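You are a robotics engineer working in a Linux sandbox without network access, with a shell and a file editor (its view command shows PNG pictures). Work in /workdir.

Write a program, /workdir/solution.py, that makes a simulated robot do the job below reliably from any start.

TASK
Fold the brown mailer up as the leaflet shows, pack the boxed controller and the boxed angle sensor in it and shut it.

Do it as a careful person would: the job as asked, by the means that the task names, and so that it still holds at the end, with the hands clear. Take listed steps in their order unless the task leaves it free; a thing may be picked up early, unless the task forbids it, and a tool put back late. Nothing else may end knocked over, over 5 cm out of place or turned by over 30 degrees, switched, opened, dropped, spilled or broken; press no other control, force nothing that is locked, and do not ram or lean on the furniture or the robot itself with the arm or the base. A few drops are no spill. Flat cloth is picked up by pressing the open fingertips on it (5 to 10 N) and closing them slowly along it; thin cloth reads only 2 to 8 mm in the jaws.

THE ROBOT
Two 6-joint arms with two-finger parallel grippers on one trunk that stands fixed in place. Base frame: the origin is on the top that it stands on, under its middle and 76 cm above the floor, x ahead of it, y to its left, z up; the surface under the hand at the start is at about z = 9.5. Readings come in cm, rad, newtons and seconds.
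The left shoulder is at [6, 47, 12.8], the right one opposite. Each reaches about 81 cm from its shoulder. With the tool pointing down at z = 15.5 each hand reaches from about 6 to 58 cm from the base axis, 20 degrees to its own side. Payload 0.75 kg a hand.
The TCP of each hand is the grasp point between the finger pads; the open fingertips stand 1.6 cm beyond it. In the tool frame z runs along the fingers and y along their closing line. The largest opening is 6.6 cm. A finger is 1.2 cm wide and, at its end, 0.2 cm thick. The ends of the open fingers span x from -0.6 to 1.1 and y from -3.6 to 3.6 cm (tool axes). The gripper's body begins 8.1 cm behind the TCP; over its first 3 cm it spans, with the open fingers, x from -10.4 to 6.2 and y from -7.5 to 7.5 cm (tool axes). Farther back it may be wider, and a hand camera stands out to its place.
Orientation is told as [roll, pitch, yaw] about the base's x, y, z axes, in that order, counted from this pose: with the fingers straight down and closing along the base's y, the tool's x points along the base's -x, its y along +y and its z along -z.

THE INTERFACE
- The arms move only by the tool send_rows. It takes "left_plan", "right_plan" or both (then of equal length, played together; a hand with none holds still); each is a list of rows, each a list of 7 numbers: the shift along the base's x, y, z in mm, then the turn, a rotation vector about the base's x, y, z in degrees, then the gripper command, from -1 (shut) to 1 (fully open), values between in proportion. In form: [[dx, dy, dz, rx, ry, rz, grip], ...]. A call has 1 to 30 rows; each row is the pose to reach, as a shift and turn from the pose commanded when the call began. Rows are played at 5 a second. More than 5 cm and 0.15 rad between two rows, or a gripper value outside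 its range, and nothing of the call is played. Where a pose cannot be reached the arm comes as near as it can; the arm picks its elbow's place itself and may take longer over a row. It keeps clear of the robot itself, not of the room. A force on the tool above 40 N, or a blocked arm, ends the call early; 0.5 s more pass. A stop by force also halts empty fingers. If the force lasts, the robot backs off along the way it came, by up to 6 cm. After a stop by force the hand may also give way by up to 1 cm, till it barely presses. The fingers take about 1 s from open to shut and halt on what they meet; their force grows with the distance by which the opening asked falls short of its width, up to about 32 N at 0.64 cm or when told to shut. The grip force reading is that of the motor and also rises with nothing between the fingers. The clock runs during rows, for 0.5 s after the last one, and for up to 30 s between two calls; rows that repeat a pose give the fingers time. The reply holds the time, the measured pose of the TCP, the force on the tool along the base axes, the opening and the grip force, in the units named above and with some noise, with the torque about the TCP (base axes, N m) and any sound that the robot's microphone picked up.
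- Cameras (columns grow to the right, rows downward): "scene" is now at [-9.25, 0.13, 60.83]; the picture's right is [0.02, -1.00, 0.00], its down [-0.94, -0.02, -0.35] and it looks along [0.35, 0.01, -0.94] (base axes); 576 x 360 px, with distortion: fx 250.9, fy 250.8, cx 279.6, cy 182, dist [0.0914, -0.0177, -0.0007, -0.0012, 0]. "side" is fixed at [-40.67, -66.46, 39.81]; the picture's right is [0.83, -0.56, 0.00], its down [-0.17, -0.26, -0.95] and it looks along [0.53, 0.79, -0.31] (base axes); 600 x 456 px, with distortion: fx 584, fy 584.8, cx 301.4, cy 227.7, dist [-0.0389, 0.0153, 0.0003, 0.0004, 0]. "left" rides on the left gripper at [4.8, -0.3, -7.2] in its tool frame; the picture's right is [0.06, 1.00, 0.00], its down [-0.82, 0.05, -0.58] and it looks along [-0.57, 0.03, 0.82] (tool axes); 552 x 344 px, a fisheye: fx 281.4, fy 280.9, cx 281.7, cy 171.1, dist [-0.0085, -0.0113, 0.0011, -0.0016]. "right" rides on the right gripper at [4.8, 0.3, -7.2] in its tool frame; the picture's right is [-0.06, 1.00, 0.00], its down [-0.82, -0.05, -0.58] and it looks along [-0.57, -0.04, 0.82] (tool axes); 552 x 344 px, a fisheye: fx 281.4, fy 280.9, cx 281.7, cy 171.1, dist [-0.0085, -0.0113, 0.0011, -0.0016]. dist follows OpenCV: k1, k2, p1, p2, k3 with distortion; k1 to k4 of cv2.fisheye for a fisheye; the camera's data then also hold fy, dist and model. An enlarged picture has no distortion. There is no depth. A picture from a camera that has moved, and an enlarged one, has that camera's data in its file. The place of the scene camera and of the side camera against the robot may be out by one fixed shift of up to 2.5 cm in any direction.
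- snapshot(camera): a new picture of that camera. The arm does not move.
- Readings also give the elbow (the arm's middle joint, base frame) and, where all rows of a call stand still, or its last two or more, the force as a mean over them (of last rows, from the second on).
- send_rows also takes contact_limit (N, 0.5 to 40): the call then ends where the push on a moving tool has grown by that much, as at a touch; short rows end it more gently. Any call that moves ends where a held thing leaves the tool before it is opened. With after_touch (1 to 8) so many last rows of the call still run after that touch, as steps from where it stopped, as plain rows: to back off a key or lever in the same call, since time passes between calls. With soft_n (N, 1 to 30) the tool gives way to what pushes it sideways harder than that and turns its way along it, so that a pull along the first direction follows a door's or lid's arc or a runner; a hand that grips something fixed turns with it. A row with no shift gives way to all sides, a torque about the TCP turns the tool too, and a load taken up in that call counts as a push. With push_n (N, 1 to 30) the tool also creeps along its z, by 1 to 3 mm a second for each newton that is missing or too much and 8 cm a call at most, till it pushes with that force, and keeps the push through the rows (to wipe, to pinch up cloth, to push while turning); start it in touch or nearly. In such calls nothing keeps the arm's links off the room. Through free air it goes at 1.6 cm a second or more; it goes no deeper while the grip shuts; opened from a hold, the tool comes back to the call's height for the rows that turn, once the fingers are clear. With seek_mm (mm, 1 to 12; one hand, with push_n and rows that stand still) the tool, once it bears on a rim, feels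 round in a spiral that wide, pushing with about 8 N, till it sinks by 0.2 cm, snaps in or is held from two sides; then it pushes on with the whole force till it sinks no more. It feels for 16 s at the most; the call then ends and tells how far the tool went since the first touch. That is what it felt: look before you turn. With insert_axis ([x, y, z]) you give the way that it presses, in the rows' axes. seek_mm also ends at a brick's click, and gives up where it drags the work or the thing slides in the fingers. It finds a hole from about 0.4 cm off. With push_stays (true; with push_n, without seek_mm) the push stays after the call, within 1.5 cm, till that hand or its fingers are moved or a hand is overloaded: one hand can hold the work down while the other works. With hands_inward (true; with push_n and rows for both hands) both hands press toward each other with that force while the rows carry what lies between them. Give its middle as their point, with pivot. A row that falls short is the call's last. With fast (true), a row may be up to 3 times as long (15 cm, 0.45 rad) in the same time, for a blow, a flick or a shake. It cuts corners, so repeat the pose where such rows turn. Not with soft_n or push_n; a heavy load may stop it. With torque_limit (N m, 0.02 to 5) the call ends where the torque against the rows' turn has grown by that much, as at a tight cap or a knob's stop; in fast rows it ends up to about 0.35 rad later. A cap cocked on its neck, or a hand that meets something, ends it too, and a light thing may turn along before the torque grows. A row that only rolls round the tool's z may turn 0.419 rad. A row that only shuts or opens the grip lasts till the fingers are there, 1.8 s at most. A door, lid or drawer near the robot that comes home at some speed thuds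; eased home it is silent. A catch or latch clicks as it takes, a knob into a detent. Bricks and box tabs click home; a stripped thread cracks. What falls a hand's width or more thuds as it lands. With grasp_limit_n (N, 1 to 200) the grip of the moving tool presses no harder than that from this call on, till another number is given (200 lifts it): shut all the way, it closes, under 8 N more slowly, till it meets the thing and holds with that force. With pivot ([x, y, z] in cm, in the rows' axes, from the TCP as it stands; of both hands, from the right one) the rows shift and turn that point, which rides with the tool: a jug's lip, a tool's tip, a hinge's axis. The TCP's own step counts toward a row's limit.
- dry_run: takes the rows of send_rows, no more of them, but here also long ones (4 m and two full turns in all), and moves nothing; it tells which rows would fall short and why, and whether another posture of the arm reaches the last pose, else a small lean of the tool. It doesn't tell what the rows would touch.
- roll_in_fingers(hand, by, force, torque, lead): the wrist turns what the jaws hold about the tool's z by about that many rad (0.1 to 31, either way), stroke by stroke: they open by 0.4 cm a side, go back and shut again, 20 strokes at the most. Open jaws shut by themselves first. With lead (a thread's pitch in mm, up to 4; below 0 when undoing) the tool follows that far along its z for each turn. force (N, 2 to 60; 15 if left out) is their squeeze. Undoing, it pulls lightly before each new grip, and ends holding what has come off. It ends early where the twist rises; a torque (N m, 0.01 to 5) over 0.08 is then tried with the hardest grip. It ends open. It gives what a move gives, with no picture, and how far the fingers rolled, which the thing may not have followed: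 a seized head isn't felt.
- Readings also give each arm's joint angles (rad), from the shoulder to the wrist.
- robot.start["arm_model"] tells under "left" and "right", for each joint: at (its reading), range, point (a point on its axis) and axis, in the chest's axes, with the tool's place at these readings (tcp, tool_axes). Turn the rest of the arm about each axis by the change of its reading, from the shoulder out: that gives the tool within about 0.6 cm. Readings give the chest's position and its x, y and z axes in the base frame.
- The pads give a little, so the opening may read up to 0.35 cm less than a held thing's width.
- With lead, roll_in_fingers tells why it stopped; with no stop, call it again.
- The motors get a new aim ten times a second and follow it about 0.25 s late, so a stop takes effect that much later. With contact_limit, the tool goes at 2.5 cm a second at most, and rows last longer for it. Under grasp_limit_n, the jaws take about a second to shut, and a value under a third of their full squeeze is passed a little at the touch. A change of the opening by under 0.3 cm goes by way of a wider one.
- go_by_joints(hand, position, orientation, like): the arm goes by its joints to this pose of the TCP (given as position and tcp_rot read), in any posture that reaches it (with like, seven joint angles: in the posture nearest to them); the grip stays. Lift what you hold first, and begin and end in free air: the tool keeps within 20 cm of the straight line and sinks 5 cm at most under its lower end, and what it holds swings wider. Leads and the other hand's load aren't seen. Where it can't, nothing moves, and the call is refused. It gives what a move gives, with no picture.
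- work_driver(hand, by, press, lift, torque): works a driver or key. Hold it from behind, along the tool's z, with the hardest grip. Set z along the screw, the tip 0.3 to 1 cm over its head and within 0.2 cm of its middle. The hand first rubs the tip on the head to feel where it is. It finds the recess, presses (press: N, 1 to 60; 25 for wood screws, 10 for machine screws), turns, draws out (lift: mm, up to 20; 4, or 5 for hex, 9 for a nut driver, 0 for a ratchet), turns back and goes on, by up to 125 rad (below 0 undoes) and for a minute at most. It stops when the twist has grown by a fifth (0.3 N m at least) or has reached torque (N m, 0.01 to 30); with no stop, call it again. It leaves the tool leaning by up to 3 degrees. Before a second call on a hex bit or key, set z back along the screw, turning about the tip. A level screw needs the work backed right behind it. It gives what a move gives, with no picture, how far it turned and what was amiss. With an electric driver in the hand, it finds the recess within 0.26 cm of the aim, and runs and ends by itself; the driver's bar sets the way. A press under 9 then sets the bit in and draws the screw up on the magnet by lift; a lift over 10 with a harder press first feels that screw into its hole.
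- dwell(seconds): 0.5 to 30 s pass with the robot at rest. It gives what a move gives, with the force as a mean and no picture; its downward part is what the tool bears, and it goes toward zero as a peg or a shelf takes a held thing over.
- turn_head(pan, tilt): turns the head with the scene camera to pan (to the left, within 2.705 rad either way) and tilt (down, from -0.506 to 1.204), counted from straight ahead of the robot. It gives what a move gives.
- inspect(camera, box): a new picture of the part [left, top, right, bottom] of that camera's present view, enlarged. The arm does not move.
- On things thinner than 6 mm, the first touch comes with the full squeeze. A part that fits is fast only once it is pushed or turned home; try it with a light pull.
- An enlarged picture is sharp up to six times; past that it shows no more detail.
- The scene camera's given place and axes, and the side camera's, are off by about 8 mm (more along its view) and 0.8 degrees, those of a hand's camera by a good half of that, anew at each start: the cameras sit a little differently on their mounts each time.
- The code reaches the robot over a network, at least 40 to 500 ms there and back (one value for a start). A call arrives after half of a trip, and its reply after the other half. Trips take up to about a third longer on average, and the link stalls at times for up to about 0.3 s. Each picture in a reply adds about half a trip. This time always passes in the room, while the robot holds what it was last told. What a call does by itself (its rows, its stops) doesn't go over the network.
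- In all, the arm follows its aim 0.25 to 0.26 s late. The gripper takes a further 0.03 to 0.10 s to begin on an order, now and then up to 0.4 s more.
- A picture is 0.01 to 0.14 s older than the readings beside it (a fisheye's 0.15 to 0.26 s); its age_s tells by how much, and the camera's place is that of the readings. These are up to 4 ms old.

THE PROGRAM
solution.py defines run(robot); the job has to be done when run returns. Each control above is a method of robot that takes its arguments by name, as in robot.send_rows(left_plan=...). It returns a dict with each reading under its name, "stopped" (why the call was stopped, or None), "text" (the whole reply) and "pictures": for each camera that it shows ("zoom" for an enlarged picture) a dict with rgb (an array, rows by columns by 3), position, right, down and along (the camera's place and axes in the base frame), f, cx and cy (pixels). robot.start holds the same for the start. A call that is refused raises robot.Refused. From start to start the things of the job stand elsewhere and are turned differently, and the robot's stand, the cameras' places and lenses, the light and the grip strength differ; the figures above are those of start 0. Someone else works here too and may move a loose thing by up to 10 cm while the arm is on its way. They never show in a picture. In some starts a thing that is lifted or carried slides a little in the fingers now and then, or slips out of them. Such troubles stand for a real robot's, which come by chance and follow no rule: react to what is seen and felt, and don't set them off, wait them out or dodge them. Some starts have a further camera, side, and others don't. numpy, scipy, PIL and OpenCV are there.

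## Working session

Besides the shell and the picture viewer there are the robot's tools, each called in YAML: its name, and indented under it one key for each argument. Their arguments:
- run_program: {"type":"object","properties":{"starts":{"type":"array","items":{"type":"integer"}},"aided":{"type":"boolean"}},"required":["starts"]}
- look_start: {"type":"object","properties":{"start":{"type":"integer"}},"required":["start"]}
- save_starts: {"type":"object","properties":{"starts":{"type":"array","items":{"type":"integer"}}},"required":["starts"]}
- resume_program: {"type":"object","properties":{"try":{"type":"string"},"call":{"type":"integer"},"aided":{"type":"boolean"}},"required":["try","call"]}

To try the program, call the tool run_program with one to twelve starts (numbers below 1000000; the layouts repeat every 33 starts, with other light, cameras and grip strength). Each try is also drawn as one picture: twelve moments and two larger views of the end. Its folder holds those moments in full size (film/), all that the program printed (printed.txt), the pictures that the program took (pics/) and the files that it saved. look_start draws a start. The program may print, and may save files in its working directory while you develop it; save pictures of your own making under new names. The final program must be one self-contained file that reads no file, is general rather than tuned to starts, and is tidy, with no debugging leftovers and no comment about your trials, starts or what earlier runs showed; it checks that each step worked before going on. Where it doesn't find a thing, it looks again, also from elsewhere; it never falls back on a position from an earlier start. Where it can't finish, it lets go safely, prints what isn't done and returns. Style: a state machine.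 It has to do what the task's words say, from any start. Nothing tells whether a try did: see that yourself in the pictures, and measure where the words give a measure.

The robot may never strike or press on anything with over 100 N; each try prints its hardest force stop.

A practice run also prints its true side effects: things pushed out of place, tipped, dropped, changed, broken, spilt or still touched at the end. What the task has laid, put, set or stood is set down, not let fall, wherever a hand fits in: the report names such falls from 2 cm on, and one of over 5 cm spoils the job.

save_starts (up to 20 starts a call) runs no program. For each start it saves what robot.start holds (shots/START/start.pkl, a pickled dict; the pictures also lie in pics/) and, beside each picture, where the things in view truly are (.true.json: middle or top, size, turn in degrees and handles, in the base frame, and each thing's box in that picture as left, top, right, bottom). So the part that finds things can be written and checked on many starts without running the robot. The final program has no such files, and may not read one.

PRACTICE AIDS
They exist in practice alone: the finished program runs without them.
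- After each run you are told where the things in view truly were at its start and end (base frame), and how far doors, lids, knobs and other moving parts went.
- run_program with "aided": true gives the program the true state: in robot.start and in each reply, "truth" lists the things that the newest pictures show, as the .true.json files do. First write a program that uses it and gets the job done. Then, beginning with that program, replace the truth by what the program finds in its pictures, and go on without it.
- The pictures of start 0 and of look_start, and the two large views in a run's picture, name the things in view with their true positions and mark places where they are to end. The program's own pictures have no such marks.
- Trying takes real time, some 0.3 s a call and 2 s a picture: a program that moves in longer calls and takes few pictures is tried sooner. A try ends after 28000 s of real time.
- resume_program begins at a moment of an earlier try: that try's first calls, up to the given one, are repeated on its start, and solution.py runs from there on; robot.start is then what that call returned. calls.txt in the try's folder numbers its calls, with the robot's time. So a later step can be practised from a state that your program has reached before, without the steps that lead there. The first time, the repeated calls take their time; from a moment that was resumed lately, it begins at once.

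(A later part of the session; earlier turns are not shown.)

```bash
cd /workdir && sed -n 300,346p src/e_job.py; cat src/f_pack.py src/g_shut.py src/z_run.py
```

```text
        """Drags the blank under a fingertip until its front wall juts over the table's edge."""
        way = self.way_to_edge()
        if self.mailer.fold['front wall'] > 42:
            return 'crease_front'
        if abs(way[0]) < 1.2 * abs(sin(self.mailer.yaw)) and abs(way[1]) < 3:
            return 'raise_front'
        if not self.may_try('drag', 8):
            raise Failed('the blank does not go where it is dragged')
        axes = tool_axes(-Z, -Y)
        self.approach('left', Pose(self.mailer.at(0, 3.5, 0.1), axes, SHUT))
        self.look()
        self.press('left', Pose(self.mailer.at(0, 3.5, 0.1), axes, SHUT), 0.25)
        way = self.way_to_edge()
        end = self.hands['left'].aim.shifted(way + 0.5 * unit(way))
        self.hands.move(speed=1.2, free=False, hold=1, left=end)
        SHOW('dragged', 'left')
        self.mailer = self.mailer.placed(*(self.mailer.origin + way)[:2], self.mailer.yaw)
        self.hands.move(free=False, left=end.shifted(-0.5 * unit(way) + 2 * Z))
        self.rise('left')
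        self.look(leeway=np.inf)
        return 'bring_to_edge'

    def raise_front(self):
        """Takes the overhanging front wall and turns it upright."""
        u = self.front_grip()

        def grip():
            return self.wall_pose('left', self.mailer.folded({'front wall': 45}), 'front wall', u, 1)

        def beside(v):
            return Pose(self.mailer.at(u, v, 0.2), grip().axes, OPEN)

        self.approach('left', beside(-10.8))
        self.look()
        if abs(self.way_to_edge()[0]) > 1.8:
            return 'bring_to_edge'
        self.hands.move(left=[beside(-10.8).shifted(6 * Z), beside(-10.8)])
        self.hands.move(speed=1, free=False, hold=3, left=[beside(-7.1), grip().opened(0.8), grip()])
        self.mailer = self.mailer.folded({'front wall': 45})
        self.note_hold('left', 'front wall')
        flat = self.mailer.placed(*self.mailer.origin[:2], self.mailer.yaw, 0.6)
        self.carry([flat.folded({'front wall': angle}) for angle in range(45, 91, 5)])
        self.look({'front wall': 4}, held=True)
        self.note_hold('left', 'front wall')
        return 'crease_front'

    def crease_front(self):
    # ---- packing

    def turn_to_pack(self):
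        self.bring(('tuck flap', 0, -1), (12, 17, 152), (12, 17, 20), PACKING, lift=0.4)
        return 'place' if self.load else 'take_stock'

    def take_stock(self):
        """Chooses what to pack next, and sees that the first parcel lies clear of the second one's berth."""
        if len(self.unpacked) == len(PARCELS):
            return 'pick'
        self.park('right')
        self.look()
        SAY('  stock', [self.find_inside(name) is not None for name in PARCELS if name not in self.unpacked])
        if not self.unpacked:
            return 'hold_tuck'
        parcel = self.find_inside('controller')
        clear = parcel and ((parcel.corners - self.mailer.origin) @ self.mailer.axes[:, 0]).min() > -0.5
        return 'make_room' if not clear and self.may_try('spread', 2) else 'pick'

    def find_inside(self, name):
        view = self.eyes.close(np.array([self.mailer.at(u, v) for u in (-9, 9) for v in (-6, 6)]))
        return find_parcel(name, view, self.mailer.at(0, 0, CARD / 2), 5, self.mailer)

    def relay(self, goal):
        """Takes the right hand to a pose by way of the open space between post and shelf, where it does its turning."""
        def at_hub(pose):
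            swivel = heading(HUB - SHOULDER['right']) - heading(pose.tip - SHOULDER['right'])
            return Pose(HUB, turn(swivel * Z) @ pose.axes, goal.opening)

        for pose in (at_hub(self.hands['right'].aim), at_hub(goal), goal):
            self.hands.travel(right=pose)

    def grasp(self, parcel, bulk):
        """The pose that holds a parcel by its long sides, with the hand's bulk toward the end nearer to `bulk`."""
        end = parcel.axes[:, 0] * np.sign(parcel.axes[:, 0] @ bulk)
        tip = parcel.top + (parcel.size[0] / 2 - 2.6) * end - 0.95 * Z
        pose = Pose(tip, tool_axes(slant(heading(-end), 4), end), OPEN)
        overlap = (pose.tip + FINGER_RIM @ pose.axes.T)[:, 0].max() - (SHELF - 0.8)
        return pose.turned(turn(np.clip(7 * overlap, 0, 11) * -np.sign(end[1]) * end), tip)

    def room(self, pose):
        """How far the right hand, low over the table, keeps from the shelf, the post, its own base and its roll's limit."""
        joints = self.hands['right'].joints_for(pose)
        if joints is None:
            return -np.inf
        rim = (pose.tip + HAND_RIM @ pose.axes.T)[:, :2]
        return min(SHELF + 2 - rim[:, 0].max(), np.linalg.norm(rim, axis=1).min() - 3.8,
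                   np.linalg.norm(rim - SHOULDER['right'][:2], axis=1).min() - 6.5, 40 * (JOINT_HIGH[5] - 0.04 - abs(joints[5])))

    def seek(self, name):
        """Looks for a parcel on the right of the table: from the head, then from the hand in several places."""
        parcel = find_parcel(name, self.eyes.wide(), vec(6, -16, TRAY), 19)
        for x, y, bulk in ((14, -14, 150), (14, -26, 180), (12, -22, 0), (13, -8, 60)):
            if parcel:
                break
            self.relay(Pose(vec(x, y, 14), tool_axes(-Z, level(bulk)), OPEN))
            parcel = find_parcel(name, self.eyes.from_hand('right'), vec(x, y, TRAY) + 8 * level(bulk), 14)
        if not parcel:
            raise Failed(f'the boxed {name} is not to be found')
        return parcel

    def pick(self):
        name, arm = self.unpacked[0], self.hands['right']
        parcel = self.seek(name)
        bulk = max((parcel.axes[:, 0], -parcel.axes[:, 0]), key=lambda end: self.room(self.grasp(parcel, end)))
        SAY('  room', [self.room(self.grasp(parcel, k * parcel.axes[:, 0])) for k in (1, -1)])
        self.relay(self.grasp(parcel, bulk).shifted(-4 * bulk).at_height(12.5 if parcel.top[0] > 12 else 9))
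        seen = find_parcel(name, self.eyes.from_hand('right'), parcel.top * [1, 1, 0] + TRAY * Z, 4)
        if not seen or np.linalg.norm(seen.top - parcel.top) > 2.5:
            raise Failed(f'the boxed {name} is not where it was')
        grip = self.grasp(seen, bulk)
        self.hands.move(hold=1, right=[grip.back(9), grip.back(2.4)])
        self.hands.move(speed=0.6, free=False, right=grip)
        SHOW('down', 'right')
        if arm.pose.tip[2] > grip.tip[2] + 0.6:
            raise Failed(f'the fingers came down on the boxed {name}')
        self.hands.move(free=False, hold=2, right=[grip.opened(seen.size[1] - 0.2), grip.opened(seen.size[1] - 1)])
        SHOW('gripped', 'right')
        self.load = Parcel(name, (seen.top - arm.pose.tip) @ arm.pose.axes * [1, 0, 1], arm.pose.axes.T @ seen.axes)
        self.check_load()
        self.hands.holder, self.source = 'right', grip
        self.hands.move(speed=1.5, free=False, right=arm.aim.back(9))
        return 'place'

    def has_load(self):
        return abs(self.hands['right'].width - self.load.size[1] + 0.1) < 0.45

    def check_load(self):
        if not self.has_load():
            raise Failed(f'the right hand has not got the boxed {self.load.name}')

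    def loaded(self, pose):
        """The parcel in the right hand, with that hand at this pose."""
        return Parcel(self.load.name, pose.tip + pose.axes @ self.load.top, pose.axes @ self.load.axes)

    def weigh_up_load(self):
        """Sees how the parcel now sits between the fingers."""
        self.check_load()
        pose, view = self.hands['right'].pose, self.eyes.from_hand('right')
        found = self.loaded(pose)
        score, found = best_match([found.moved(depth * Z).moved(rotation_vector=tilt * Y) for depth in (-0.8, -0.4, 0, 0.4)
                                   for tilt in range(-24, 25, 6)], view, (2, 0.1), 0.1)
        SAY('  load', round(float(score), 2), (found.top - self.loaded(pose).top) @ found.axes, turn_vector(self.loaded(pose).axes.T @ found.axes))
        if score > 0.3:
            self.load = Parcel(found.name, (found.top - pose.tip) @ pose.axes, pose.axes.T @ found.axes)

    def inside(self, u, v, w, opening):
        """The right hand in the mailer, its jaws closing across it, leaning so as to clear both lid and front wall."""
        lean = np.interp(v, (-2, 0.5), (3, 17))
        return Pose(self.mailer.at(u, v, w), tool_axes(slant(self.mailer.yaw + 90, lean), self.mailer.along(0, -1)), opening)

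    def set_down(self, pose):
        """Lowers the parcel till it bears, with the hand at about this pose, and lets go of it."""
        arm = self.hands['right']
        pose = pose.opened(arm.aim.opening)
        self.hands.move(speed=0.8, free=False, hold=1, right=[pose.shifted(height * Z) for height in (5, 1, 0.5, 0, -0.5)])
        SHOW('set down', 'right')
        self.check_load()
        if arm.pose.tip[2] > pose.tip[2] + 1.2:
            raise Failed(f'the boxed {self.load.name} came down on something')
        free = pose.at_height(arm.pose.tip[2]).opened(self.load.size[1] + 0.45)
        self.load = self.hands.holder = None
        self.hands.move(free=False, hold=2, right=[free.opened(pose.opening), free])
        self.hands.move(speed=1.5, free=False, right=[free.shifted(2 * Z), self.within_reach('right', free.shifted(8.5 * Z))])

    def place(self):
        name, arm = self.load.name, self.hands['right']
        u, squeeze = BERTHS[name], arm.aim.opening

        def down():
            pose = self.inside(u, -1, 1.15, squeeze)
            middle = (self.loaded(pose).corners.mean(0) - self.mailer.origin) @ self.mailer.axes
            return self.inside(u, np.clip(-0.7 - middle[1], -2, 0.8), 1.15, squeeze)

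        self.relay(self.within_reach('right', down().shifted(9.5 * Z)))
        self.look()
        self.weigh_up_load()
        self.hands.move(hold=1, right=self.within_reach('right', down().shifted(8.5 * Z)))
        self.set_down(down())
        self.unpacked.remove(name)
        return 'take_stock'

    def make_room(self):
        """Spreads the fingers between the first parcel and the far side wall, which shoves that parcel aside."""
        def low(opening):
            return self.inside(-2.7, 0.9, 1.0, opening)

        self.relay(self.within_reach('right', low(0.2).shifted(8 * Z)))
        self.look()
        self.hands.move(hold=1, right=self.within_reach('right', low(0.2).shifted(7 * Z)))
        self.hands.move(speed=1, free=False, right=low(0.2))
        self.hands.move(free=False, hold=1, right=[low(opening) for opening in np.linspace(0.7, 4.2, 8)])
        SHOW('spread', 'right')
        self.hands.move(speed=1.5, free=False, right=[low(3.3), self.within_reach('right', low(3.3).shifted(9 * Z))])
        return 'take_stock'
    # ---- shutting

    def hold_tuck(self):
        self.take_hold('left', 'tuck flap', 0, -1)
        return 'choose_wing'

    def choose_wing(self):
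        self.side = 'right' if self.mailer.fold['right lid wing'] < 75 else 'left'
        return 'fold_wing' if self.mailer.fold[f'{self.side} lid wing'] < 75 else 'fold_tuck'

    def wing_pose(self, u, w, behind):
        """One fingertip `u` outside the lid's edge and `w` before its face, the other that far behind the lid."""
        s, axes = SIDES[self.side], self.mailer.frames()['lid'][0]
        tip = self.mailer.on('lid', s * (WING_HINGE + u), LID_HINGE + 4.4, (w - behind) / 2)
        return Pose(tip, tool_axes(axes @ vec(-s * sin(53), -cos(53), 0), Z), w + behind)

    def settle(self):
        """Lets the mailer, which can swivel in the grip, stand flat again and takes the tuck anew."""
        arm = self.hands['left']
        self.hands.holder = None
        level_with = arm.aim.shifted(max(0, arm.pose.tip[2] - arm.aim.tip[2]) * Z)
        self.hands.move(free=False, hold=1, left=[level_with, level_with.opened(0.6), level_with.opened(1.6)])
        self.look()
        grip = self.wall_pose('left', self.mailer, 'tuck flap', 0, -1)
        self.hands.move(hold=2, free=False, left=[grip.opened(1.6), grip])
        self.note_hold('left', 'tuck flap')

    def fold_wing(self):
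        """The left hand turns a wing to the right one, which sweeps it round and pinches its crease."""
        def sweeping(angle):
            return self.wing_pose(3.2 * cos(angle) + 0.35 * sin(angle), 3.2 * sin(angle) - 0.1 * cos(angle), 1.0)

        name = f'{self.side} lid wing'
        self.slide(*([(11, 18, 10), (7.5, 18, -50)] if self.side == 'right' else [(10, 18, -30), (13, 18, 108)]), lift=0.4)
        self.settle()
        self.hands.move(speed=0.5, free=False, left=self.pressing('left', self.hands['left'].aim, 0.4))
        start = sweeping(-22)
        self.approach('right', start.back(5))
        self.hands.move(right=[start.back(5), start])
        wide = self.wing_pose(-2.3, 2.6, 0.8)
        self.hands.move(speed=0.7, free=False, right=[sweeping(angle) for angle in np.r_[-10:126:15]] + [wide])
        SHOW('swept', 'right')
        self.hands.move(speed=0.5, free=False, hold=3, right=[self.wing_pose(-2.3, w, 0.1) for w in (1.8, 1.0, 0.25)])
        SHOW('pinched', 'right')
        self.hands.move(speed=0.7, free=False, right=[self.wing_pose(-2.3, 1.0, 0.4), wide] + [sweeping(angle) for angle in (115, 95, 70)]
                        + [sweeping(70).back(5)])
        self.mailer = self.mailer.folded({name: 95})
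        self.look({name: 10, 'lid': 4, 'back wall': 4}, hands=['right'], held=True)
        self.expect(name, 75)
        self.mailer = self.mailer.folded({name: 95})
        self.park('right')
        return 'choose_wing'

    def fold_tuck(self):
        self.slide(SHUTTING, lift=0.4)
        self.settle()
        pressed = self.mailer.placed(*self.mailer.origin[:2], self.mailer.yaw, -0.4)
        self.carry([pressed.folded({'tuck flap': angle}) for angle in np.r_[self.mailer.fold['tuck flap']:96:4, 96:51:-4]])
        self.let_go()
        self.look({'back wall': 4, 'lid': 6, 'tuck flap': 12})
        self.expect('tuck flap', 35)
        return 'lean_lid'

    def lean(self):
        """How far the lid is from upright."""
        return self.mailer.fold['lid'] + self.mailer.fold['back wall'] - 90

    def leant(self, lid, tuck):
        """The mailer with its lid that far from upright and its tuck folded that far."""
        return self.mailer.folded({'lid': lid + 90 - self.mailer.fold['back wall'], 'tuck flap': tuck})

    def spanning(self, front, tilt, opening):
        """The pose with one fingertip at a point and the other toward the back wall, raised by that angle."""
        line = self.mailer.along(0, cos(tilt), sin(tilt))
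        return Pose(front + opening / 2 * line, tool_axes(self.mailer.along(0, sin(tilt), -cos(tilt)), self.mailer.along(-1, 0)), opening)

    def astride(self, lid, tuck, gap=0.0):
        """The hand astride the tuck's crease: one fingertip on the tuck, the other on the lid or `gap` behind it."""
        mailer = self.leant(max(lid, self.lean()), tuck)
        front, normal = mailer.on('tuck flap', 0, TUCK_HINGE + np.interp(lid, (57, 72), (3.5, 2.2)), -0.1), mailer.frames()['lid'][0][:, 2]
        span = (mailer.on('lid', 0, LID_HINGE, -0.1) - front) @ normal / (mailer.along(0, cos(14), sin(14)) @ normal)
        return self.spanning(front, 14, min(OPEN, span + gap))

    def bearing(self, lid, reach, tilt):
        """The open hand with its rear fingertip on the lid, `reach` from the hinge."""
        tip = self.leant(lid, 0).on('lid', 0, LID_HINGE + reach, -0.1)
        return self.spanning(tip - OPEN * self.mailer.along(0, cos(tilt), sin(tilt)), tilt, OPEN)

    def lean_lid(self):
        """The left hand leans the lid over and leads the tuck in behind the front wall; the right one backs the mailer."""
        def backstop():
            return Pose(self.mailer.on('back wall', 0, HALF_DEPTH + 5, -0.1), tool_axes(slant(92, 41), X), SHUT)

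        if self.lean() > 65:
            return 'press_lid'
        if self.lean() < 20 and not self.lies_at(SHUTTING, 3):
            return 'hold_tuck'
        first = self.mailer.fold['tuck flap'] - 20
        self.approach('left', self.astride(0, first, 3))
        self.look()
        self.hands.move(left=[self.astride(0, first, 3).shifted(2 * Z), self.astride(0, first, 3)])
        path = [self.astride(0, tuck, gap) for tuck, gap in zip(np.linspace(first, 88, 6), np.linspace(3, 1.5, 6))]
        self.hands.move(speed=0.6, free=False, left=path + [self.astride(*step) for step in ((10, 91, 0.6), (20, 93, 0.1), (30, 94))])
        self.approach('right', backstop().back(4))
        self.hands.move(right=[backstop().back(4), backstop().back(1.5)])
        self.hands.move(speed=0.5, free=False, right=backstop())
        self.mailer = self.mailer.folded({'back wall': 88})
        SHOW('backed')
        steps = ((34, 103), (38, 112), (43, 119), (48, 119), (54, 119), (60, 116), (66, 111), (72, 106))
        self.hands.move(speed=0.4, free=False, hold=1, left=[self.astride(*step) for step in steps])
        SHOW('entered')
        SAY(PEEK(self, 'entered', 'scene', 'left'))
        self.hands.move(speed=0.5, free=False, left=[self.bearing(76, 5.5, 7), self.bearing(81, 5.8, 2)])
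        self.hands.move(right=backstop().back(6))
        return 'press_lid'

    def press_lid(self):
        """Presses the lid flat, and looks across it from low down to see that it stays so."""
        arm, flat = self.hands['left'], self.bearing(92, 6.5, 0)
        if arm.aim.tip[2] > 20:
            self.come_to(self.bearing(min(self.lean(), 80), 6.5, 0).back(3))
        self.hands.move(speed=0.5, free=False, left=self.bearing(84, 6.3, 0))
        for depth in (0.2, 0.5, 0.8, 1.1):
            self.hands.move(speed=0.5, free=False, hold=1, left=self.pressing('left', flat, depth))
            SHOW('shut', 'left')
            if arm.pose.tip[2] < flat.tip[2] + 0.05:
                break
        self.hands.move(speed=1, free=False, left=[flat, flat.back(6)])
        self.park('left')
        self.approach('right', LOOKOUT)
        self.hands.move(hold=1, right=LOOKOUT)
        self.mailer = self.leant(90, 90)
        self.look({'lid': 10, 'tuck flap': 10, 'back wall': 3}, hands=['right'])
        self.park('right')
        if self.lean() < 85:
            raise Failed('the lid does not stay shut')
        return 'done'

def run(robot):
    job, state = Job(robot), 'wake'
    while state != 'done':
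        state = job.step(state)
```

```bash
cd /workdir && cat src/d_eyes.py src/d_boxes.py; cat dev/sum.py dev/devtail.py dev/build.py
```

```text
# ---------------------------------------------------------------- seeing and calibrating

JOINT_SPREAD = np.radians([1.6, 0.9, 0.9, 2.5, 2.0, 2.5])


class Eyes:
    """Takes pictures, corrects their cameras' places, and finds the mailer in them."""

    def __init__(self, robot, hands):
        self.robot, self.hands = robot, hands
        self.scene = None
        self.scene_fix = (np.zeros(3), np.zeros(3))
        self.mount = {hand: np.zeros(6) for hand in HANDS}

    def snapshot(self, camera):
        return View(self.robot.snapshot(camera=camera)['pictures'][camera])

    def wide(self):
        self.scene = self.snapshot('scene')
        return self.scene.moved(*self.scene_fix)

    def close(self, points):
        """An enlarged part of the scene camera's view that holds these points."""
        pixels = self.scene.moved(*self.scene_fix).project(points)
        low, high = np.maximum(pixels.min(0) - 14, 0), np.minimum(pixels.max(0) + 14, self.scene.size)
        box = [int(v) for v in (*low, *high)]
        return View(self.robot.inspect(camera='scene', box=box)['pictures']['zoom']).moved(*self.scene_fix)

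    def mounted(self, hand, view, joints, zero, mount):
        (tcp, axes), (true_tcp, true_axes) = forward(hand, joints), forward(hand, joints + zero)
        view = view.moved(axes @ mount[:3], axes @ mount[3:])
        return view.moved(true_tcp - tcp, turn_vector(true_axes @ axes.T), tcp)

    def from_hand(self, hand):
        arm = self.hands[hand]
        return self.mounted(hand, self.snapshot(hand), arm.joints, arm.zero, self.mount[hand])

    def place_camera(self, mailer, view, pivot, starts):
        """Where a camera must be to see the flat blank as it does: the view, its covariance, and the agreement."""
        results = []
        for start in starts:
            first = view.moved(np.zeros(3), start, pivot)
            x, covariance, agree, share = fit(lambda x: (mailer, [first.moved(x[:3], x[3:], pivot)]),
                                              [1.2] * 3 + [4] * 3, (3, 2.2, 1.5, 1, 0.6, 0.4, 0.3))
            results.append((first.moved(x[:3], x[3:], pivot), covariance, agree, share))
        return max(results, key=lambda result: result[2])

    def solve(self, mailer, scene, shots, shifts):
        """Finds each arm's joint zeros and each camera's true place from pictures of the blank lying still."""
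        given_scene, placed_scene = scene

        def unpack(x):
            return x[:3] * [1, 1, 0], x[2] * Z, {hand: x[3 + 12 * i:15 + 12 * i] for i, hand in enumerate(HANDS)}

        def difference(a, b, pivot):
            rotation = a.axes @ b.axes.T
            return np.r_[a.position + rotation @ (pivot - b.position) - pivot, turn_vector(rotation)]

        def misfit(x):
            shift, spin, arms = unpack(x)
            terms = [difference(placed_scene.moved(shift, spin, mailer.origin), given_scene, given_scene.position)
                     / [1.2, 1.2, 1.2, 0.8, 0.8, 0.8]]
            for hand, own in arms.items():
                known = len(shifts[hand]) > 0
                terms += [own[:6] / JOINT_SPREAD, own[9:] / 0.45,
                          (own[6:9] - np.median(shifts[hand], 0)) / 0.07 if known else own[6:9] / 0.4]
            for hand, joints, given, placed, pivot, weight in shots:
                expected = self.mounted(hand, given, joints, arms[hand][:6], arms[hand][6:])
                terms.append(weight @ difference(placed.moved(shift, spin, mailer.origin), expected, pivot))
                terms.append((forward(hand, joints + arms[hand][:6])[0] - forward(hand, joints)[0]) / 0.8)
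            return np.concatenate(terms)

        result = least_squares(misfit, np.zeros(27), loss='soft_l1', f_scale=2, x_scale='jac')
        shift, spin, arms = unpack(result.x)
        for hand, own in arms.items():
            self.hands[hand].calibrate(own[:6])
            self.mount[hand] = own[6:]
        fix = difference(placed_scene.moved(shift, spin, mailer.origin), given_scene, given_scene.position)
        self.scene_fix = (fix[:3], fix[3:])
        return Mailer(mailer.origin + shift, mailer.yaw + spin[2])

    def refine(self, mailer, views, loose, held):
        names = [name for name in mailer.fold if name in loose or 'top' not in name]

        def build(x):
            trial = copy.copy(mailer)
            trial.origin, trial.axes = mailer.origin + x[:3], turn(x[3:6]) @ mailer.axes
            trial.fold = {**mailer.fold, **{name: mailer.fold[name] + d for name, d in zip(names, x[6:])}}
            return trial, views

        spread = [1.5, 1.5, 0.4 if held else 0.02, *[3 if held else 0.1] * 2, 8] + [loose.get(name, 1.5) for name in names]
        x, covariance, agree, share = fit(build, spread, (2.2, 1.6, 1.0, 0.6, 0.4, 0.3))
        found = build(x)[0]
        return found, agree, share

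    def make_out(self, mailer, views, loose, held):
        frames = stacked_frames(mailer)
        views = views + [self.close(apply(frames[0][EDGE_PANEL], EDGE_POINT) + frames[1][EDGE_PANEL])]
        found, agree, share = self.refine(mailer, views, loose, held)
        for name in (name for name in loose if loose[name] >= 10):
            other = scan(found, views, name)
            if other is not found:
                results = (found, agree, share), self.refine(other, views, loose, held)
                found, agree, share = results[int(results[1][2] > share - 0.01)]
        return share * (agree > 40), found

    def look(self, mailer, loose, hands=(), held=False):
        """The mailer as it now is, given how it was expected.

        `loose` tells by how much which folds may be off; those off by 10 or more are tried at every angle."""
        if not held:
            mailer = Mailer(mailer.origin, mailer.yaw).folded(mailer.fold)
        views = [self.from_hand(hand) for hand in hands]
        results = [self.make_out(mailer, views, loose, held)]
        if results[0][0] < 0.8:
            results.append(self.make_out(search(mailer, self.wide(), 14, 60), views, loose, held))
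        share, found = max(results, key=lambda result: result[0])
        if share < 0.62:
            raise Failed('the mailer is not to be made out in the pictures')
        return found
# ---------------------------------------------------------------- the boxed parts

PARCELS = {'controller': vec(7.8, 5.6, 2.0), 'angle sensor': vec(6.2, 4.0, 1.9)}
BAND = 0.17
TRAY = 0.4


class Parcel:
    """A boxed part: the middle of its top, and its axes (along, across, up). A white band runs along its top."""

    def __init__(self, name, top, axes):
        self.name, self.size, self.top, self.axes = name, PARCELS[name], top, axes

    def moved(self, shift=(0, 0, 0), rotation_vector=(0, 0, 0)):
        return Parcel(self.name, self.top + self.axes @ shift, self.axes @ turn(rotation_vector))

    @property
    def corners(self):
        return self.top + np.array([(a, b, c) for a in (-0.5, 0.5) for b in (-0.5, 0.5) for c in (-1, 0)]) * self.size @ self.axes.T

    def match(self, view, reach, pitch, mailer=None):
        """Shifts the parcel within the plane of its top to where a view best shows its colour and its edges.

        Gives a score from 0 to 1 and the shifted parcel. What is out of sight counts for little."""
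        length, width = np.round(self.size[:2] / pitch).astype(int)
        band, spare = round(BAND * width), np.round(np.broadcast_to(reach, 2) / pitch).astype(int)
        along, across = (pitch * (np.arange(n + 2 * k + 1) - n / 2 - k) for n, k in zip((length, width), spare))
        points = self.top + np.dstack(np.meshgrid(along, across)) @ self.axes[:, :2].T
        pixels = view.project(points)
        logs = cv2.remap(view.logs, pixels.astype(np.float32), None, cv2.INTER_LINEAR) - view.cast
        red, green, blue = np.moveaxis(logs, 2, 0)
        colour = np.clip(((blue - red if self.name == 'controller' else green - blue - 2 * abs(red - green)) - 0.1) / 0.3, 0, 1)
        sides, ends = (np.tanh(np.linalg.norm(np.gradient(logs, axis=axis), axis=2) / 0.25) for axis in (0, 1))
        shown = view.inside(pixels)
        if mailer:
            shown &= first_hit(stacked_frames(mailer), view.position, points.reshape(-1, 3)).reshape(shown.shape) > 0.98

        def mean(values, rows, columns):
            sums = cv2.integral(np.dstack([values * shown + 0.1 * ~shown, shown + 0.25 * ~shown]))
            (top, bottom), (left, right) = ([slice(i, i + 2 * k + 1) for i in (a, b + 1)] for (a, b), k in zip((rows, columns), spare[::-1]))
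            sums = sums[bottom, right] - sums[top, right] - sums[bottom, left] + sums[top, left]
            return sums[..., 0] / sums[..., 1]

        edges = sum(mean(sides, (row, row), (0, length)) for row in (0, band, width))
        edges += sum(mean(ends, (0, width), (column, column)) for column in (0, length))
        filled = mean(colour, (band, width), (0, length)) - 0.5 * mean(colour, (0, band), (0, length))
        scores = edges / 5 * np.sqrt(np.clip(filled, 0, 1))
        row, column = np.unravel_index(scores.argmax(), scores.shape)
        return scores.max(), self.moved(pitch * vec(column - spare[0], row - spare[1], 0))


def best_match(parcels, *how):
    return max((parcel.match(*how) for parcel in parcels), key=lambda result: result[0])


def find_parcel(name, view, near, reach, mailer=None):
    """The parcel of that name, lying flat on the level of `near` and within `reach` of it; None if it is not seen."""
    found = Parcel(name, near + PARCELS[name][2] * Z, np.eye(3))
    for angles, reach, pitch in ((range(0, 360, 8), reach, 0.3), (np.r_[-8:9:2, 172:189:2], 1.8, 0.15), (range(-2, 3), 0.4, 0.1)):
        score, found = best_match([found.moved(rotation_vector=angle * Z) for angle in angles], view, reach, pitch, mailer)
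    SAY('  parcel', name, found.top, round(heading(found.axes[:, 0]), 1), round(float(score), 2))
    return found if score > 0.3 else None


"""sum.py N [N2] : one-screen summary of runs N..N2"""
import sys,glob,re
a=int(sys.argv[1]); b=int(sys.argv[2]) if len(sys.argv)>2 else 999
for d in sorted(glob.glob('/workdir/runs/*')):
    n=int(d.split('/')[-1][:3])
    if not a<=n<=b: continue
    try: L=open(d+'/log.txt').read().splitlines()
    except FileNotFoundError: print(d,'no log'); continue
    o=[]; st=None; last=''; lo=1; bad=[]; err=0
    def g(l,k):
        m=re.search(r' %s (-?\d+)(/-?\d+)?'%k,l); return k+(m[1]+(m[2] or '') if m else '0')
    for l in L:
        w=l.split()
        if w[2]=='look':
            last=l; lo=min(lo,float(w[4]))
            m=re.search(r'err \[\s*(\S+)\s+(\S+)',l)
            if m: err=max(err,abs(float(m[1])),abs(float(m[2])))
        if w[2] in('STATE','END'):
            if st=='turn_to_back': o.append(g(last,'FW'))
            if st=='fold_back': o.append(g(last,'BW'))
            if st=='straighten_back' and 'LIW' not in last: o.append(g(last,'BW'))
            if st=='fold_tuck': o.append(g(last,'TF'))
            if st=='press_lid': o.append(g(last,'L')+g(last,'BW'))
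            if st=='bring_to_edge': o.append('d')
            if st=='fold_ear': o.append('e')
            if st=='make_room': o.append('room')
            st=w[3]
        if w[2]=='squeezed': o.append('sq'+w[-1])
        if 'click' in l: o.append('clk')
        if w[2]=='true': t=re.search(r'\[\s*(\S+)\s+(\S+)\s+\S+\s*\] (\S+)',l); t='%s(%.1f,%.1f,%.0f)'%(w[3][0],float(t[1]),float(t[2]),float(t[3])); o+=[t]*([t]!=o[-1:])
        if w[2]=='shut': o.append('s')
        if w[2] in('FAILED','EXC') or ('TEXT' in l and 'click' not in l and 'force on' not in l and st!='lean_lid'): bad.append('    %s: %s'%(st,re.sub(r'the move was stopped: stopped in|the force on the tool passed its limit|\(the readings.*','',l)[:120]))
    print(d.split('/')[-1],L[-1][:32],'minshare %.2f err %.1f'%(lo,err),' '.join(o)); print('\n'.join(bad[:7]+(['    ...%d'%len(bad)] if len(bad)>7 else []))) if bad else 0


# ======== development harness (not part of the final program)
import pickle, glob, os, time, traceback
np.set_printoptions(precision=2, suppress=True, linewidth=170)
class Tap:
    def __init__(s, r): s.r = r; s.start = r.start; s.Refused = r.Refused; s.t = r.start['time_s']; s.truth = {}; s.n = 0; s.f = open('log.txt', 'w'); s.note(r.start)
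    def note(s, rep):
        s.t = rep['time_s'] + s.__dict__.get('dt', 0) if 'time_s' in rep else s.t
        if rep.get('truth') and rep.get('pictures'): s.truth.update({t['name']: dict(t, t=s.n) for t in rep['truth'] if 'boxed' in t['name'] or 'mailer' in t['name']})
        ex = [l for l in rep.get('text', '').split('\n') if l and not l.startswith(('left_', 'right_', 'time_s', 'chest', 'head', 'left joints', 'right joints', 'stops so'))]
        if ex and 'left_position' in rep: s.say('TEXT', ex)
    def say(s, *a): print('%.0f #%d' % (s.t, s.n), *a, file=s.f, flush=True)
    def __getattr__(s, k):
        def f(**a):
            s.n += 1; rep = getattr(s.r, k)(**a); s.note(rep); return rep
        return f
def short(n): return ''.join(w[0] for w in n.split()).upper() + ('i' if 'wing' in n else '')
def compare(tap, m, tag, since=0):
    T = {k: v for k, v in tap.truth.items() if v['t'] > since}; t = T.get('brown mailer')
    o = 'at %s yaw %.1f' % (m.origin, m.yaw) + (' err %s %.1f tilt %s' % (m.origin - t['centre'], wrap(m.yaw - t['yaw']), t['tilt']) if t else '')
    for n, a in m.fold.items():
        b = T.get('brown mailer ' + n, {}).get('now')
        if abs(a) > 4 or (b is not None and abs(b) > 4): o += ' %s %.0f' % (short(n), a) + ('' if b is None else '/%.0f' % b)
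    tap.say(tag, o)
def run(robot):
    tap = Tap(robot); job, state = Job(tap), 'wake'; S = {}; t0 = time.time(); G = globals(); os.makedirs('looks', exist_ok=True)
    def pack(): return copy.deepcopy((state, tap.n, {k: v for k, v in job.__dict__.items() if k not in ('robot', 'hands', 'eyes', 'find_inside')}, job.hands.arms, {k: v for k, v in job.eyes.__dict__.items() if k not in ('robot', 'hands') and not callable(v)}))
    class P(pickle.Pickler):
        def reducer_override(s, o): return (dict, ([('__c', type(o).__name__), ('d', {k: v for k, v in o.__dict__.items() if k not in ('layers', 'logs')})],)) if type(o).__name__ in ('Mailer', 'Arm', 'Pose', 'View', 'Parcel') else NotImplemented
    def thaw(o):
        if isinstance(o, dict) and '__c' in o: x = object.__new__(G[o['__c']]); x.__dict__.update(thaw(o['d'])); return x
        return {k: thaw(v) for k, v in o.items()} if isinstance(o, dict) else type(o)(thaw(v) for v in o) if isinstance(o, (list, tuple)) else o
    if tap.t > 0.2:
        S = pickle.load(open(RESUME(robot) if callable(RESUME) else '/workdir/runs/%s/state.pkl' % RESUME.split('@')[0], 'rb')); k = min(S, key=lambda k: abs(k - tap.t) if callable(RESUME) else abs(S[k][1] - int(RESUME.split('@')[1]))); S = {a: thaw(b) for a, b in S.items() if a <= k}
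        state, tap.n, a, arms, e = copy.deepcopy(S[k]); job.__dict__.update(a); job.hands.arms.update(arms); job.hands.holder = job.hold and job.hold[0]; job.tries = collections.Counter(job.tries); job.eyes.__dict__.update(e); state = STATE or state
        tap.say('resumed', k, state); tap.t = k if not callable(RESUME) else tap.t; tap.dt = tap.t - robot.start['time_s']
    G['SAY'] = tap.say
    def show(tag, *hs):
        for h in hs or HANDS:
            a = job.hands[h]; tap.say(' ', tag, h[0], 'tip', a.pose.tip, 'err', a.pose.tip - a.aim.tip, 'rot', turn_vector(a.pose.axes @ a.aim.axes.T), 'F', a.force, 'w', a.width)
    G['SHOW'] = show
    refine = job.eyes.refine
    def refined(m, views, *a, **k):
        r = refine(m, views, *a, **k); compare(tap, r[0], '  look %d %.2f' % r[1:3], tap.n - len(views) - 1)
        P(open('looks/%03d.pkl' % tap.n, 'wb')).dump(dict(prior=m, views=views, args=a, found=r[0], truth={k: v for k, v in tap.truth.items() if v['t'] >= tap.n - len(views)})); return r
    job.eyes.refine = refined
    from_hand = job.eyes.from_hand
    def kept(hand):
        v = from_hand(hand); a = job.hands[hand].pose
        if state in ('pick', 'place'): P(open('looks/h%03d.pkl' % tap.n, 'wb')).dump(dict(view=v, pose=a, load=job.load, mailer=job.mailer))
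        return v
    job.eyes.from_hand = kept
    find_inside = job.find_inside
    def told(name):
        r = find_inside(name); T = tap.truth; t = T.get('brown mailer'); k = 'boxed ' + name
        if t and k in T: tap.say('  true', name, np.subtract(T[k]['centre'], t['centre']) @ turn(t['yaw'] * Z), wrap(T[k]['yaw'] - t['yaw']), T[k]['tilt'])
        return r
    job.find_inside = told
    try:
        while state != 'done' and (state != STOP):
            S[tap.t] = pack(); tap.say('STATE', state)
            if hasattr(type(robot), 'keep'): robot.keep(tap.t, state)
            state = job.step(state) if hasattr(job, 'step') else getattr(job, state)()
        S[tap.t] = pack(); tap.say('END', state, 'cpu %.0f' % (time.time() - t0))
        if hasattr(type(robot), 'keep'): robot.keep(tap.t, state)
    except Exception:
        tb = traceback.format_exc().splitlines(); m = 'EXC %s | %s' % (tb[-1], ' > '.join(l.split('line ')[1].replace(', in ', ':') for l in tb if l.startswith('  File'))); tap.say(m); hasattr(type(robot), 'keep') or print(m)
    finally:
        P(open('state.pkl', 'wb')).dump(S); tap.f.close()
def PEEK(job, tag, *cams):
    tap = job.robot; n = tap.n
    for c in cams or ('scene',): tap.snapshot(camera=c)
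    T = {k: v for k, v in tap.truth.items() if v['t'] > n}; t = T.get('brown mailer')
    for k in ('boxed controller', 'boxed angle sensor'):
        if k in T and t and np.linalg.norm(np.subtract(T[k]['centre'], t['centre'])[:2]) < 9: tap.say('  PEEK', k, np.subtract(T[k]['centre'], t['centre']) @ turn(t['yaw'] * Z), wrap(T[k]['yaw'] - t['yaw']), T[k]['tilt'])
    tap.say('  PEEK', tag, t and (t['centre'], t['yaw'], t['tilt']), ' '.join('%s %.0f' % (short(k[13:]), v['now']) for k, v in T.items() if 'now' in v and abs(v['now']) > 3))
"""build.py [final] [STOP=state] [RESUME=run] [STATE=state] [OUT=path] [X=extra file]"""
import sys,glob
def build(final=False,STOP=None,RESUME=None,STATE=None,OUT='/workdir/solution.py',X=None):
    s='\n'.join(open(f).read() for f in sorted(glob.glob('/workdir/src/*.py')))
    if final: s=''.join(l for l in s.splitlines(True) if not l.strip().startswith(('SAY(','SHOW(')))
    else: s+=open('/workdir/dev/devtail.py').read()+'STOP=%r; RESUME=%r; STATE=%r\n'%(STOP,RESUME,STATE)+(open(X).read() if X else '')
    open(OUT,'w').write(s)
if __name__=='__main__': build('final' in sys.argv,**dict(a.split('=') for a in sys.argv[1:] if '=' in a))
```

```bash
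cd /workdir && for s in 0 4 5 7 9 11 13 14; do echo == $s; awk '/STATE hold_for_side/{c++} c==2{print; n++; if(n>9) exit}' runs/068_start$s/log.txt | cut -c1-210; done; cat dev/peekall.py; cat dev/par.sh; ls dev
```

```text
== 0
349 #159 STATE hold_for_side
353 #162   look 259 0.96 at [10.54 10.36  0.1 ] yaw 152.9 err [ 0.04 -0.34  0.  ] -0.1 tilt 0 FW 88/89 BW 86/86 LFE 90/89 LBE 90/89 LOW 90/90 LWT 90/94 LIW 90/85 RBE -18
359 #165   hold r tip [18.26  8.12  2.05] err [-0.26 -0.41 -1.3 ] rot [-1.31  1.33 -0.07] F [2.4 6.4 2.1] w 0.71
362 #167   bear r tip [17.94  7.76  2.13] err [-0.13  0.01  1.17] rot [ 0.89  0.9  -0.07] F [3.4 9.7 4.3] w 0.71
362 #168   look 224 0.94 at [10.22 10.26  0.1 ] yaw 151.7 err [ 0.02 -0.34 -0.3 ] -0.3 tilt 1 FW 88/89 BW 86/86 LFE 90/89 LBE 90/89 LOW 88/90 LWT 90/95 LIW 90/86 RBE -18/-18
362 #168 STATE fold_ear
376 #173   ear l tip [ 7.49 15.74  1.49] err [ 0.04 -0.07 -0.32] rot [ 0.03 -0.16 -0.01] F [-2.1 -3.6 -1.9] w 0.0
379 #176   look 205 0.79 at [10.36 10.15  0.1 ] yaw 151.6 err [ 0.06 -0.35 -0.4 ] 0.6 tilt 1 FW 87/89 BW 86 LFE 90/89 LBE 90/89 LOW 88/90 LWT 90/94 LIW 90/86 RFE 82/82 RBE -17/-18
379 #178   look 69 0.29 at [ 5.56 12.79  0.1 ] yaw 150.6 err [-4.74  2.29 -0.4 ] -0.4 tilt 1 FW 87/89 BW 82 LFE 90/89 LBE 90/89 LOW 89/90 LWT 90/94 LIW 90/86 RFE 82/82 RBE -18/-18
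379 #178 STATE fold_ear
== 4
349 #170 STATE hold_for_side
353 #173   look 264 0.97 at [10.87 10.33  0.1 ] yaw 152.3 err [-0.33  0.03  0.  ] 0.3 tilt 0 FW 87/87 BW 86/86 LFE 90/89 LBE 90/89 LOW 90/90 LWT 90/94 LIW 90/86 RBE -22
358 #176   hold r tip [18.54  8.34  3.04] err [-0.27 -0.09 -0.31] rot [-0.43 -0.07  0.19] F [-0.2 -0.8  4.5] w 0.71
361 #178   bear r tip [17.99  8.61  3.01] err [-0.07  0.53  1.08] rot [ 1.   -0.47 -0.04] F [2.8 8.9 5.9] w 0.71
361 #179   look 230 0.96 at [10.22 10.7   0.1 ] yaw 152.0 err [-0.38  0.1   0.  ] 0.0 tilt 0 FW 87/87 BW 86/86 LFE 90/90 LBE 90/90 LOW 90/90 LWT 90/94 LIW 90/87 RBE -22/-22
361 #179 STATE fold_ear
375 #184   ear l tip [ 7.32 16.13  1.6 ] err [-0.09 -0.09 -0.2 ] rot [ 0.24 -0.04 -0.03] F [-3.  -2.6 -2.5] w 0.01
378 #187   look 280 0.96 at [10.13 10.58  0.1 ] yaw 152.0 err [-0.47  0.08 -0.  ] -0.0 tilt 0 FW 87/87 BW 86 LFE 90/90 LBE 90/90 LOW 90/90 LWT 90/94 LIW 90/87 RFE 82/81 RBE -23/-22
378 #187 STATE fold_ear
389 #190   ear l tip [3.77 9.23 1.84] err [-0.18 -0.32  0.04] rot [-0.23  0.15 -0.06] F [0.9 3.1 0.3] w 0.01
== 5
347 #172 STATE hold_for_side
350 #175   look 258 0.93 at [10.65 10.18  0.1 ] yaw 152.9 err [ 0.05 -0.22  0.  ] -0.1 tilt 0 FW 87/87 BW 85/84 LFE 90/89 LBE 90/89 LOW 90/90 LWT 90/90 LIW 90/89 RBE -22
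356 #178   hold r tip [18.26  7.96  2.75] err [-0.34 -0.39 -0.6 ] rot [-0.91  1.09  0.16] F [-1.4 -6.8  0.3] w 0.73
358 #180   bear r tip [17.8   7.77  2.59] err [-0.17 -0.02  0.94] rot [0.96 0.92 0.19] F [1.4 9.8 3.9] w 0.73
358 #181   look 231 0.94 at [10.08 10.14  0.1 ] yaw 152.7 err [-0.02 -0.16 -0.2 ] -0.3 tilt 1 FW 86/87 BW 85/84 LFE 90/89 LBE 90/89 LOW 89/90 LWT 90/90 LIW 90/90 RBE -22
358 #181 STATE fold_ear
372 #186   ear l tip [ 7.17 15.55  1.7 ] err [-0.05 -0.09 -0.1 ] rot [-0.02 -0.27 -0.19] F [-3.6 -3.4 -2. ] w 0.0
375 #189   look 247 0.89 at [10.04 10.06  0.1 ] yaw 152.4 err [-0.06 -0.14 -0.2 ] 0.4 tilt 1 FW 86/87 BW 84 LFE 90/89 LBE 90/89 LOW 89/90 LWT 90/90 LIW 90/90 RFE 82/80 RBE -22/-22
375 #189 STATE fold_ear
386 #192   ear l tip [4.02 8.71 1.8 ] err [ 0.15 -0.27 -0.01] rot [-0.37 -0.1   0.55] F [1.5 3.5 0.7] w 0.0
== 7
350 #169 STATE hold_for_side
354 #172   look 260 0.96 at [10.96 10.77  0.1 ] yaw 151.9 err [-0.34 -0.13  0.  ] 0.9 tilt 0 FW 87/88 BW 85/84 LFE 90/89 LBE 90/89 LOW 90/90 LWT 90/91 LIW 90/88 RBE -21
364 #175   hold r tip [18.62  8.59  3.14] err [-0.26 -0.22 -0.21] rot [-0.39  0.92  0.33] F [-0.8 -7.1  1.5] w 0.8
366 #177   bear r tip [17.89  7.95  3.06] err [-0.16  0.01  1.02] rot [1.05 0.77 0.05] F [3.3 9.7 4.8] w 0.81
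366 #178   look 232 0.97 at [10.23 10.31  0.1 ] yaw 152.2 err [-0.37 -0.09 -0.1 ] 1.2 tilt 0 FW 86/87 BW 85/84 LFE 90/89 LBE 90/89 LOW 90/90 LWT 90/91 LIW 90/89 RBE -21/-21
366 #178 STATE fold_ear
380 #183   ear l tip [ 6.63 16.37  1.32] err [-0.78  0.55 -0.48] rot [ 0.73  0.58 -0.1 ] F [-14.4   7.3  -2.8] w 0.0
383 #186   look 235 0.91 at [9.92 9.91 0.1 ] yaw 153.8 err [-0.38 -0.09 -0.2 ] 0.8 tilt 1 FW 86/88 BW 84/84 LFE 90/89 LBE 90/89 LOW 89/90 LWT 90/92 LIW 90/89 RFE 82/19 RBE -21
383 #186   look 248 0.92 at [9.89 9.93 0.11] yaw 153.8 err [-0.41 -0.07 -0.19] 0.8 tilt 1 FW 86/88 BW 84/84 LFE 90/89 LBE 90/89 LOW 88/90 LWT 90/92 LIW 90/89 RFE 20/19 RBE -21
383 #186 STATE fold_ear
== 9
347 #157 STATE hold_for_side
351 #160   look 260 0.96 at [11.01 10.23  0.1 ] yaw 152.7 err [ 0.51 -0.07  0.  ] -1.3 tilt 0 FW 87/88 BW 86/86 LFE 90/89 LBE 90/89 LOW 90/90 LWT 90/93 LIW 90/86 RBE -22
362 #163   hold r tip [18.67  8.41  2.98] err [-0.3   0.04 -0.38] rot [-0.07  0.11  0.21] F [0.8 4.  4.5] w 0.8
364 #165   bear r tip [18.07  8.48  2.7 ] err [0.04 0.27 0.82] rot [ 0.7  -0.2  -0.33] F [3.4 9.7 4.3] w 0.8
364 #166   look 223 0.97 at [10.27 10.5   0.1 ] yaw 151.6 err [ 0.57 -0.1   0.  ] -1.4 tilt 0 FW 87/88 BW 86/86 LFE 90/89 LBE 90/89 LOW 90/90 LWT 90/93 LIW 90/87 RBE -22/-22
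364 #166 STATE fold_ear
379 #171   ear l tip [ 6.77 16.31  1.35] err [-0.74  0.26 -0.45] rot [ 0.65  0.63 -0.51] F [-14.    4.4  -2.1] w 0.0
382 #174   look 212 0.83 at [ 9.99 10.06  0.1 ] yaw 152.9 err [ 0.59 -0.04 -0.1 ] -1.1 tilt 0 FW 87/88 BW 86 LFE 90/89 LBE 90/89 LOW 90/90 LWT 90/93 LIW 90/87 RFE 82/18 RBE -22/-22
382 #174 STATE fold_ear
394 #177   ear l tip [3.84 8.86 1.65] err [ 0.01 -0.06 -0.15] rot [ 0.16  0.06 -0.35] F [0.  3.8 1.5] w 0.0
== 11
384 #160 STATE hold_for_side
389 #163   look 261 0.96 at [10.86 11.    0.1 ] yaw 152.3 err [-0.64  0.2   0.  ] 0.3 tilt 0 FW 87/88 BW 87/86 LFE 90/89 LBE 90/89 LOW 90/90 LWT 90/91 LIW 90/88 RBE -21
395 #166   hold r tip [18.45  8.88  3.03] err [-0.37 -0.2  -0.32] rot [-0.41  1.06  0.27] F [-1.  -1.3  3.4] w 0.69
398 #168   bear r tip [17.76  7.92  3.05] err [-0.22 -0.03  1.11] rot [0.96 0.72 0.11] F [2.3 9.8 6.5] w 0.68
398 #169   look 221 0.92 at [ 9.85 10.3   0.1 ] yaw 152.0 err [-0.65  0.3  -0.3 ] -0.0 tilt 2 FW 86/88 BW 86/86 LFE 90/89 LBE 90/89 LOW 88/90 LWT 90/92 LIW 90/89 RBE -21
398 #169 STATE fold_ear
414 #174   ear l tip [ 6.97 15.83  1.71] err [-0.07 -0.   -0.1 ] rot [ 0.29 -0.01 -0.1 ] F [-2.  -3.1 -1.2] w 0.02
417 #177   look 200 0.75 at [ 9.86 10.2   0.1 ] yaw 151.9 err [-0.64  0.2  -0.3 ] -0.1 tilt 2 FW 85/87 BW 86 LFE 90/89 LBE 90/89 LOW 88/90 LWT 90/92 LIW 90/89 RFE 82/85 RBE -20/-21
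417 #179   look 69 0.32 at [ 5.31 12.67  0.1 ] yaw 151.2 err [-5.09  2.77 -0.3 ] -0.8 tilt 2 FW 86/87 BW 85 LFE 90/89 LBE 90/89 LOW 88/90 LWT 90/92 LIW 90/89 RFE 82/85 RBE -21/-21 ROW 4/-2
417 #179 STATE fold_ear
== 13
383 #188 STATE hold_for_side
386 #191   look 255 0.95 at [10.56 10.64  0.1 ] yaw 151.9 err [-0.54  0.14 -0.  ] -0.1 tilt 0 FW 86/86 BW 86/85 LFE 90/89 LBE 90/89 LOW 90/90 LWT 90/92 LIW 90/88
397 #194   hold r tip [18.21  8.15  1.88] err [-0.26 -0.53 -1.46] rot [-1.54  1.    0.2 ] F [-0.5  1.2 -1.2] w 0.76
399 #196   bear r tip [17.84  7.52  1.58] err [-0.21 -0.12  0.79] rot [0.8  0.62 0.55] F [ 1.   1.4 -1.1] w 0.77
399 #197   look 208 0.94 at [10.25 10.07  0.1 ] yaw 152.4 err [-0.55  0.17  0.  ] 0.4 tilt 0 FW 86/86 BW 86/85 LFE 90/89 LBE 90/89 LOW 90/90 LWT 90/92 LIW 90/89
399 #197 STATE fold_ear
414 #202   ear l tip [ 7.32 15.64  1.73] err [-0.08  0.06 -0.07] rot [ 0.06  0.11 -0.13] F [-2.8 -1.9 -2.1] w 0.0
416 #205   look 206 0.80 at [10.29 10.02  0.1 ] yaw 152.2 err [-0.61  0.22 -0.2 ] 0.2 tilt 1 FW 86/86 BW 85/85 LFE 90/89 LBE 90/89 LOW 89/90 LWT 90/91 LIW 90/89 RFE 82/76 RBE 0/-19
416 #207   look 168 0.71 at [ 9.27 10.53  0.1 ] yaw 152.0 err [-1.53  0.73 -0.3 ] 0.0 tilt 1 FW 86/86 BW 85/85 LFE 90/89 LBE 90/89 LOW 90/90 LWT 90/91 LIW 90/89 RFE 82/76 RBE 0/-19
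416 #207 STATE fold_ear
== 14
362 #159 STATE hold_for_side
367 #162   look 261 0.96 at [10.48 10.16  0.1 ] yaw 152.7 err [-0.22 -0.14  0.  ] 0.7 tilt 0 FW 87/88 BW 86/85 LFE 90/89 LBE 90/89 LOW 90/90 LWT 90/94 LIW 90/86 RBE -19
377 #165   hold r tip [18.06  8.04  3.13] err [-0.37 -0.27 -0.22] rot [-0.73  1.11 -0.  ] F [-1.7 -5.2 -0.6] w 0.78
380 #167   bear r tip [17.6   7.96  2.84] err [-0.35  0.06  0.82] rot [0.58 0.94 0.14] F [ 2.6 10.6  3. ] w 0.77
380 #168   look 233 0.97 at [ 9.87 10.36  0.1 ] yaw 152.1 err [-0.23 -0.14 -0.1 ] 0.1 tilt 0 FW 87/88 BW 85/85 LFE 90/89 LBE 90/89 LOW 90/90 LWT 90/93 LIW 90/87 RBE -19/-20
380 #168 STATE fold_ear
395 #173   ear l tip [ 6.36 16.47  1.23] err [-0.7   0.58 -0.57] rot [ 0.93  0.79 -0.04] F [-13.6   6.   -3.8] w 0.05
398 #176   look 227 0.91 at [9.66 9.96 0.11] yaw 153.3 err [-0.24 -0.14 -0.19] 0.3 tilt 1 FW 87/88 BW 85 LFE 90/89 LBE 90/89 LOW 89/90 LWT 90/94 LIW 90/86 RFE 82/19 RBE -19/-20
398 #176 STATE fold_ear
410 #179   ear l tip [3.56 8.92 1.8 ] err [ 0.06  0.14 -0.01] rot [-0.07  0.38  0.3 ] F [0.2 4.8 1.3] w 0.05
_move = Hands.move
def _peeking(self, *a, **k):
    _move(self, *a, **k)
    tap = self.robot; n = tap.n; tap.snapshot(camera='scene'); t = tap.truth.get('brown mailer')
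    tap.say('   moved', [(h[0], self[h].pose.tip, self[h].width) for h in HANDS if h in k], t and t['t'] > n and (t['centre'], t['yaw'], t['tilt']))
Hands.move = _peeking
#!/bin/bash
# par.sh "18 15" args... : replica runs two at a time -> /tmp/oN
S=$1; shift; echo $S | tr ' ' '\n' | OMP_NUM_THREADS=1 OPENBLAS_NUM_THREADS=1 xargs -P2 -I{} sh -c "python3 /workdir/dev/sim.py {} $* > /tmp/o{} 2>&1"
for n in $S; do grep "^start\|near\|EXC\|Error" /tmp/o$n | cut -c1-330; done
L.py
build.py
cam.py
devtail.py
e.py
ed.py
f.sh
fake.py
film.py
fr.py
geo.py
kin.py
lg.py
lib0.py
lib1.py
lib2.py
lk.py
mont.py
ortho.png
ortho.py
par.sh
peekall.py
sim.py
st.py
sum.py
top.py
tr.py
v.py
```

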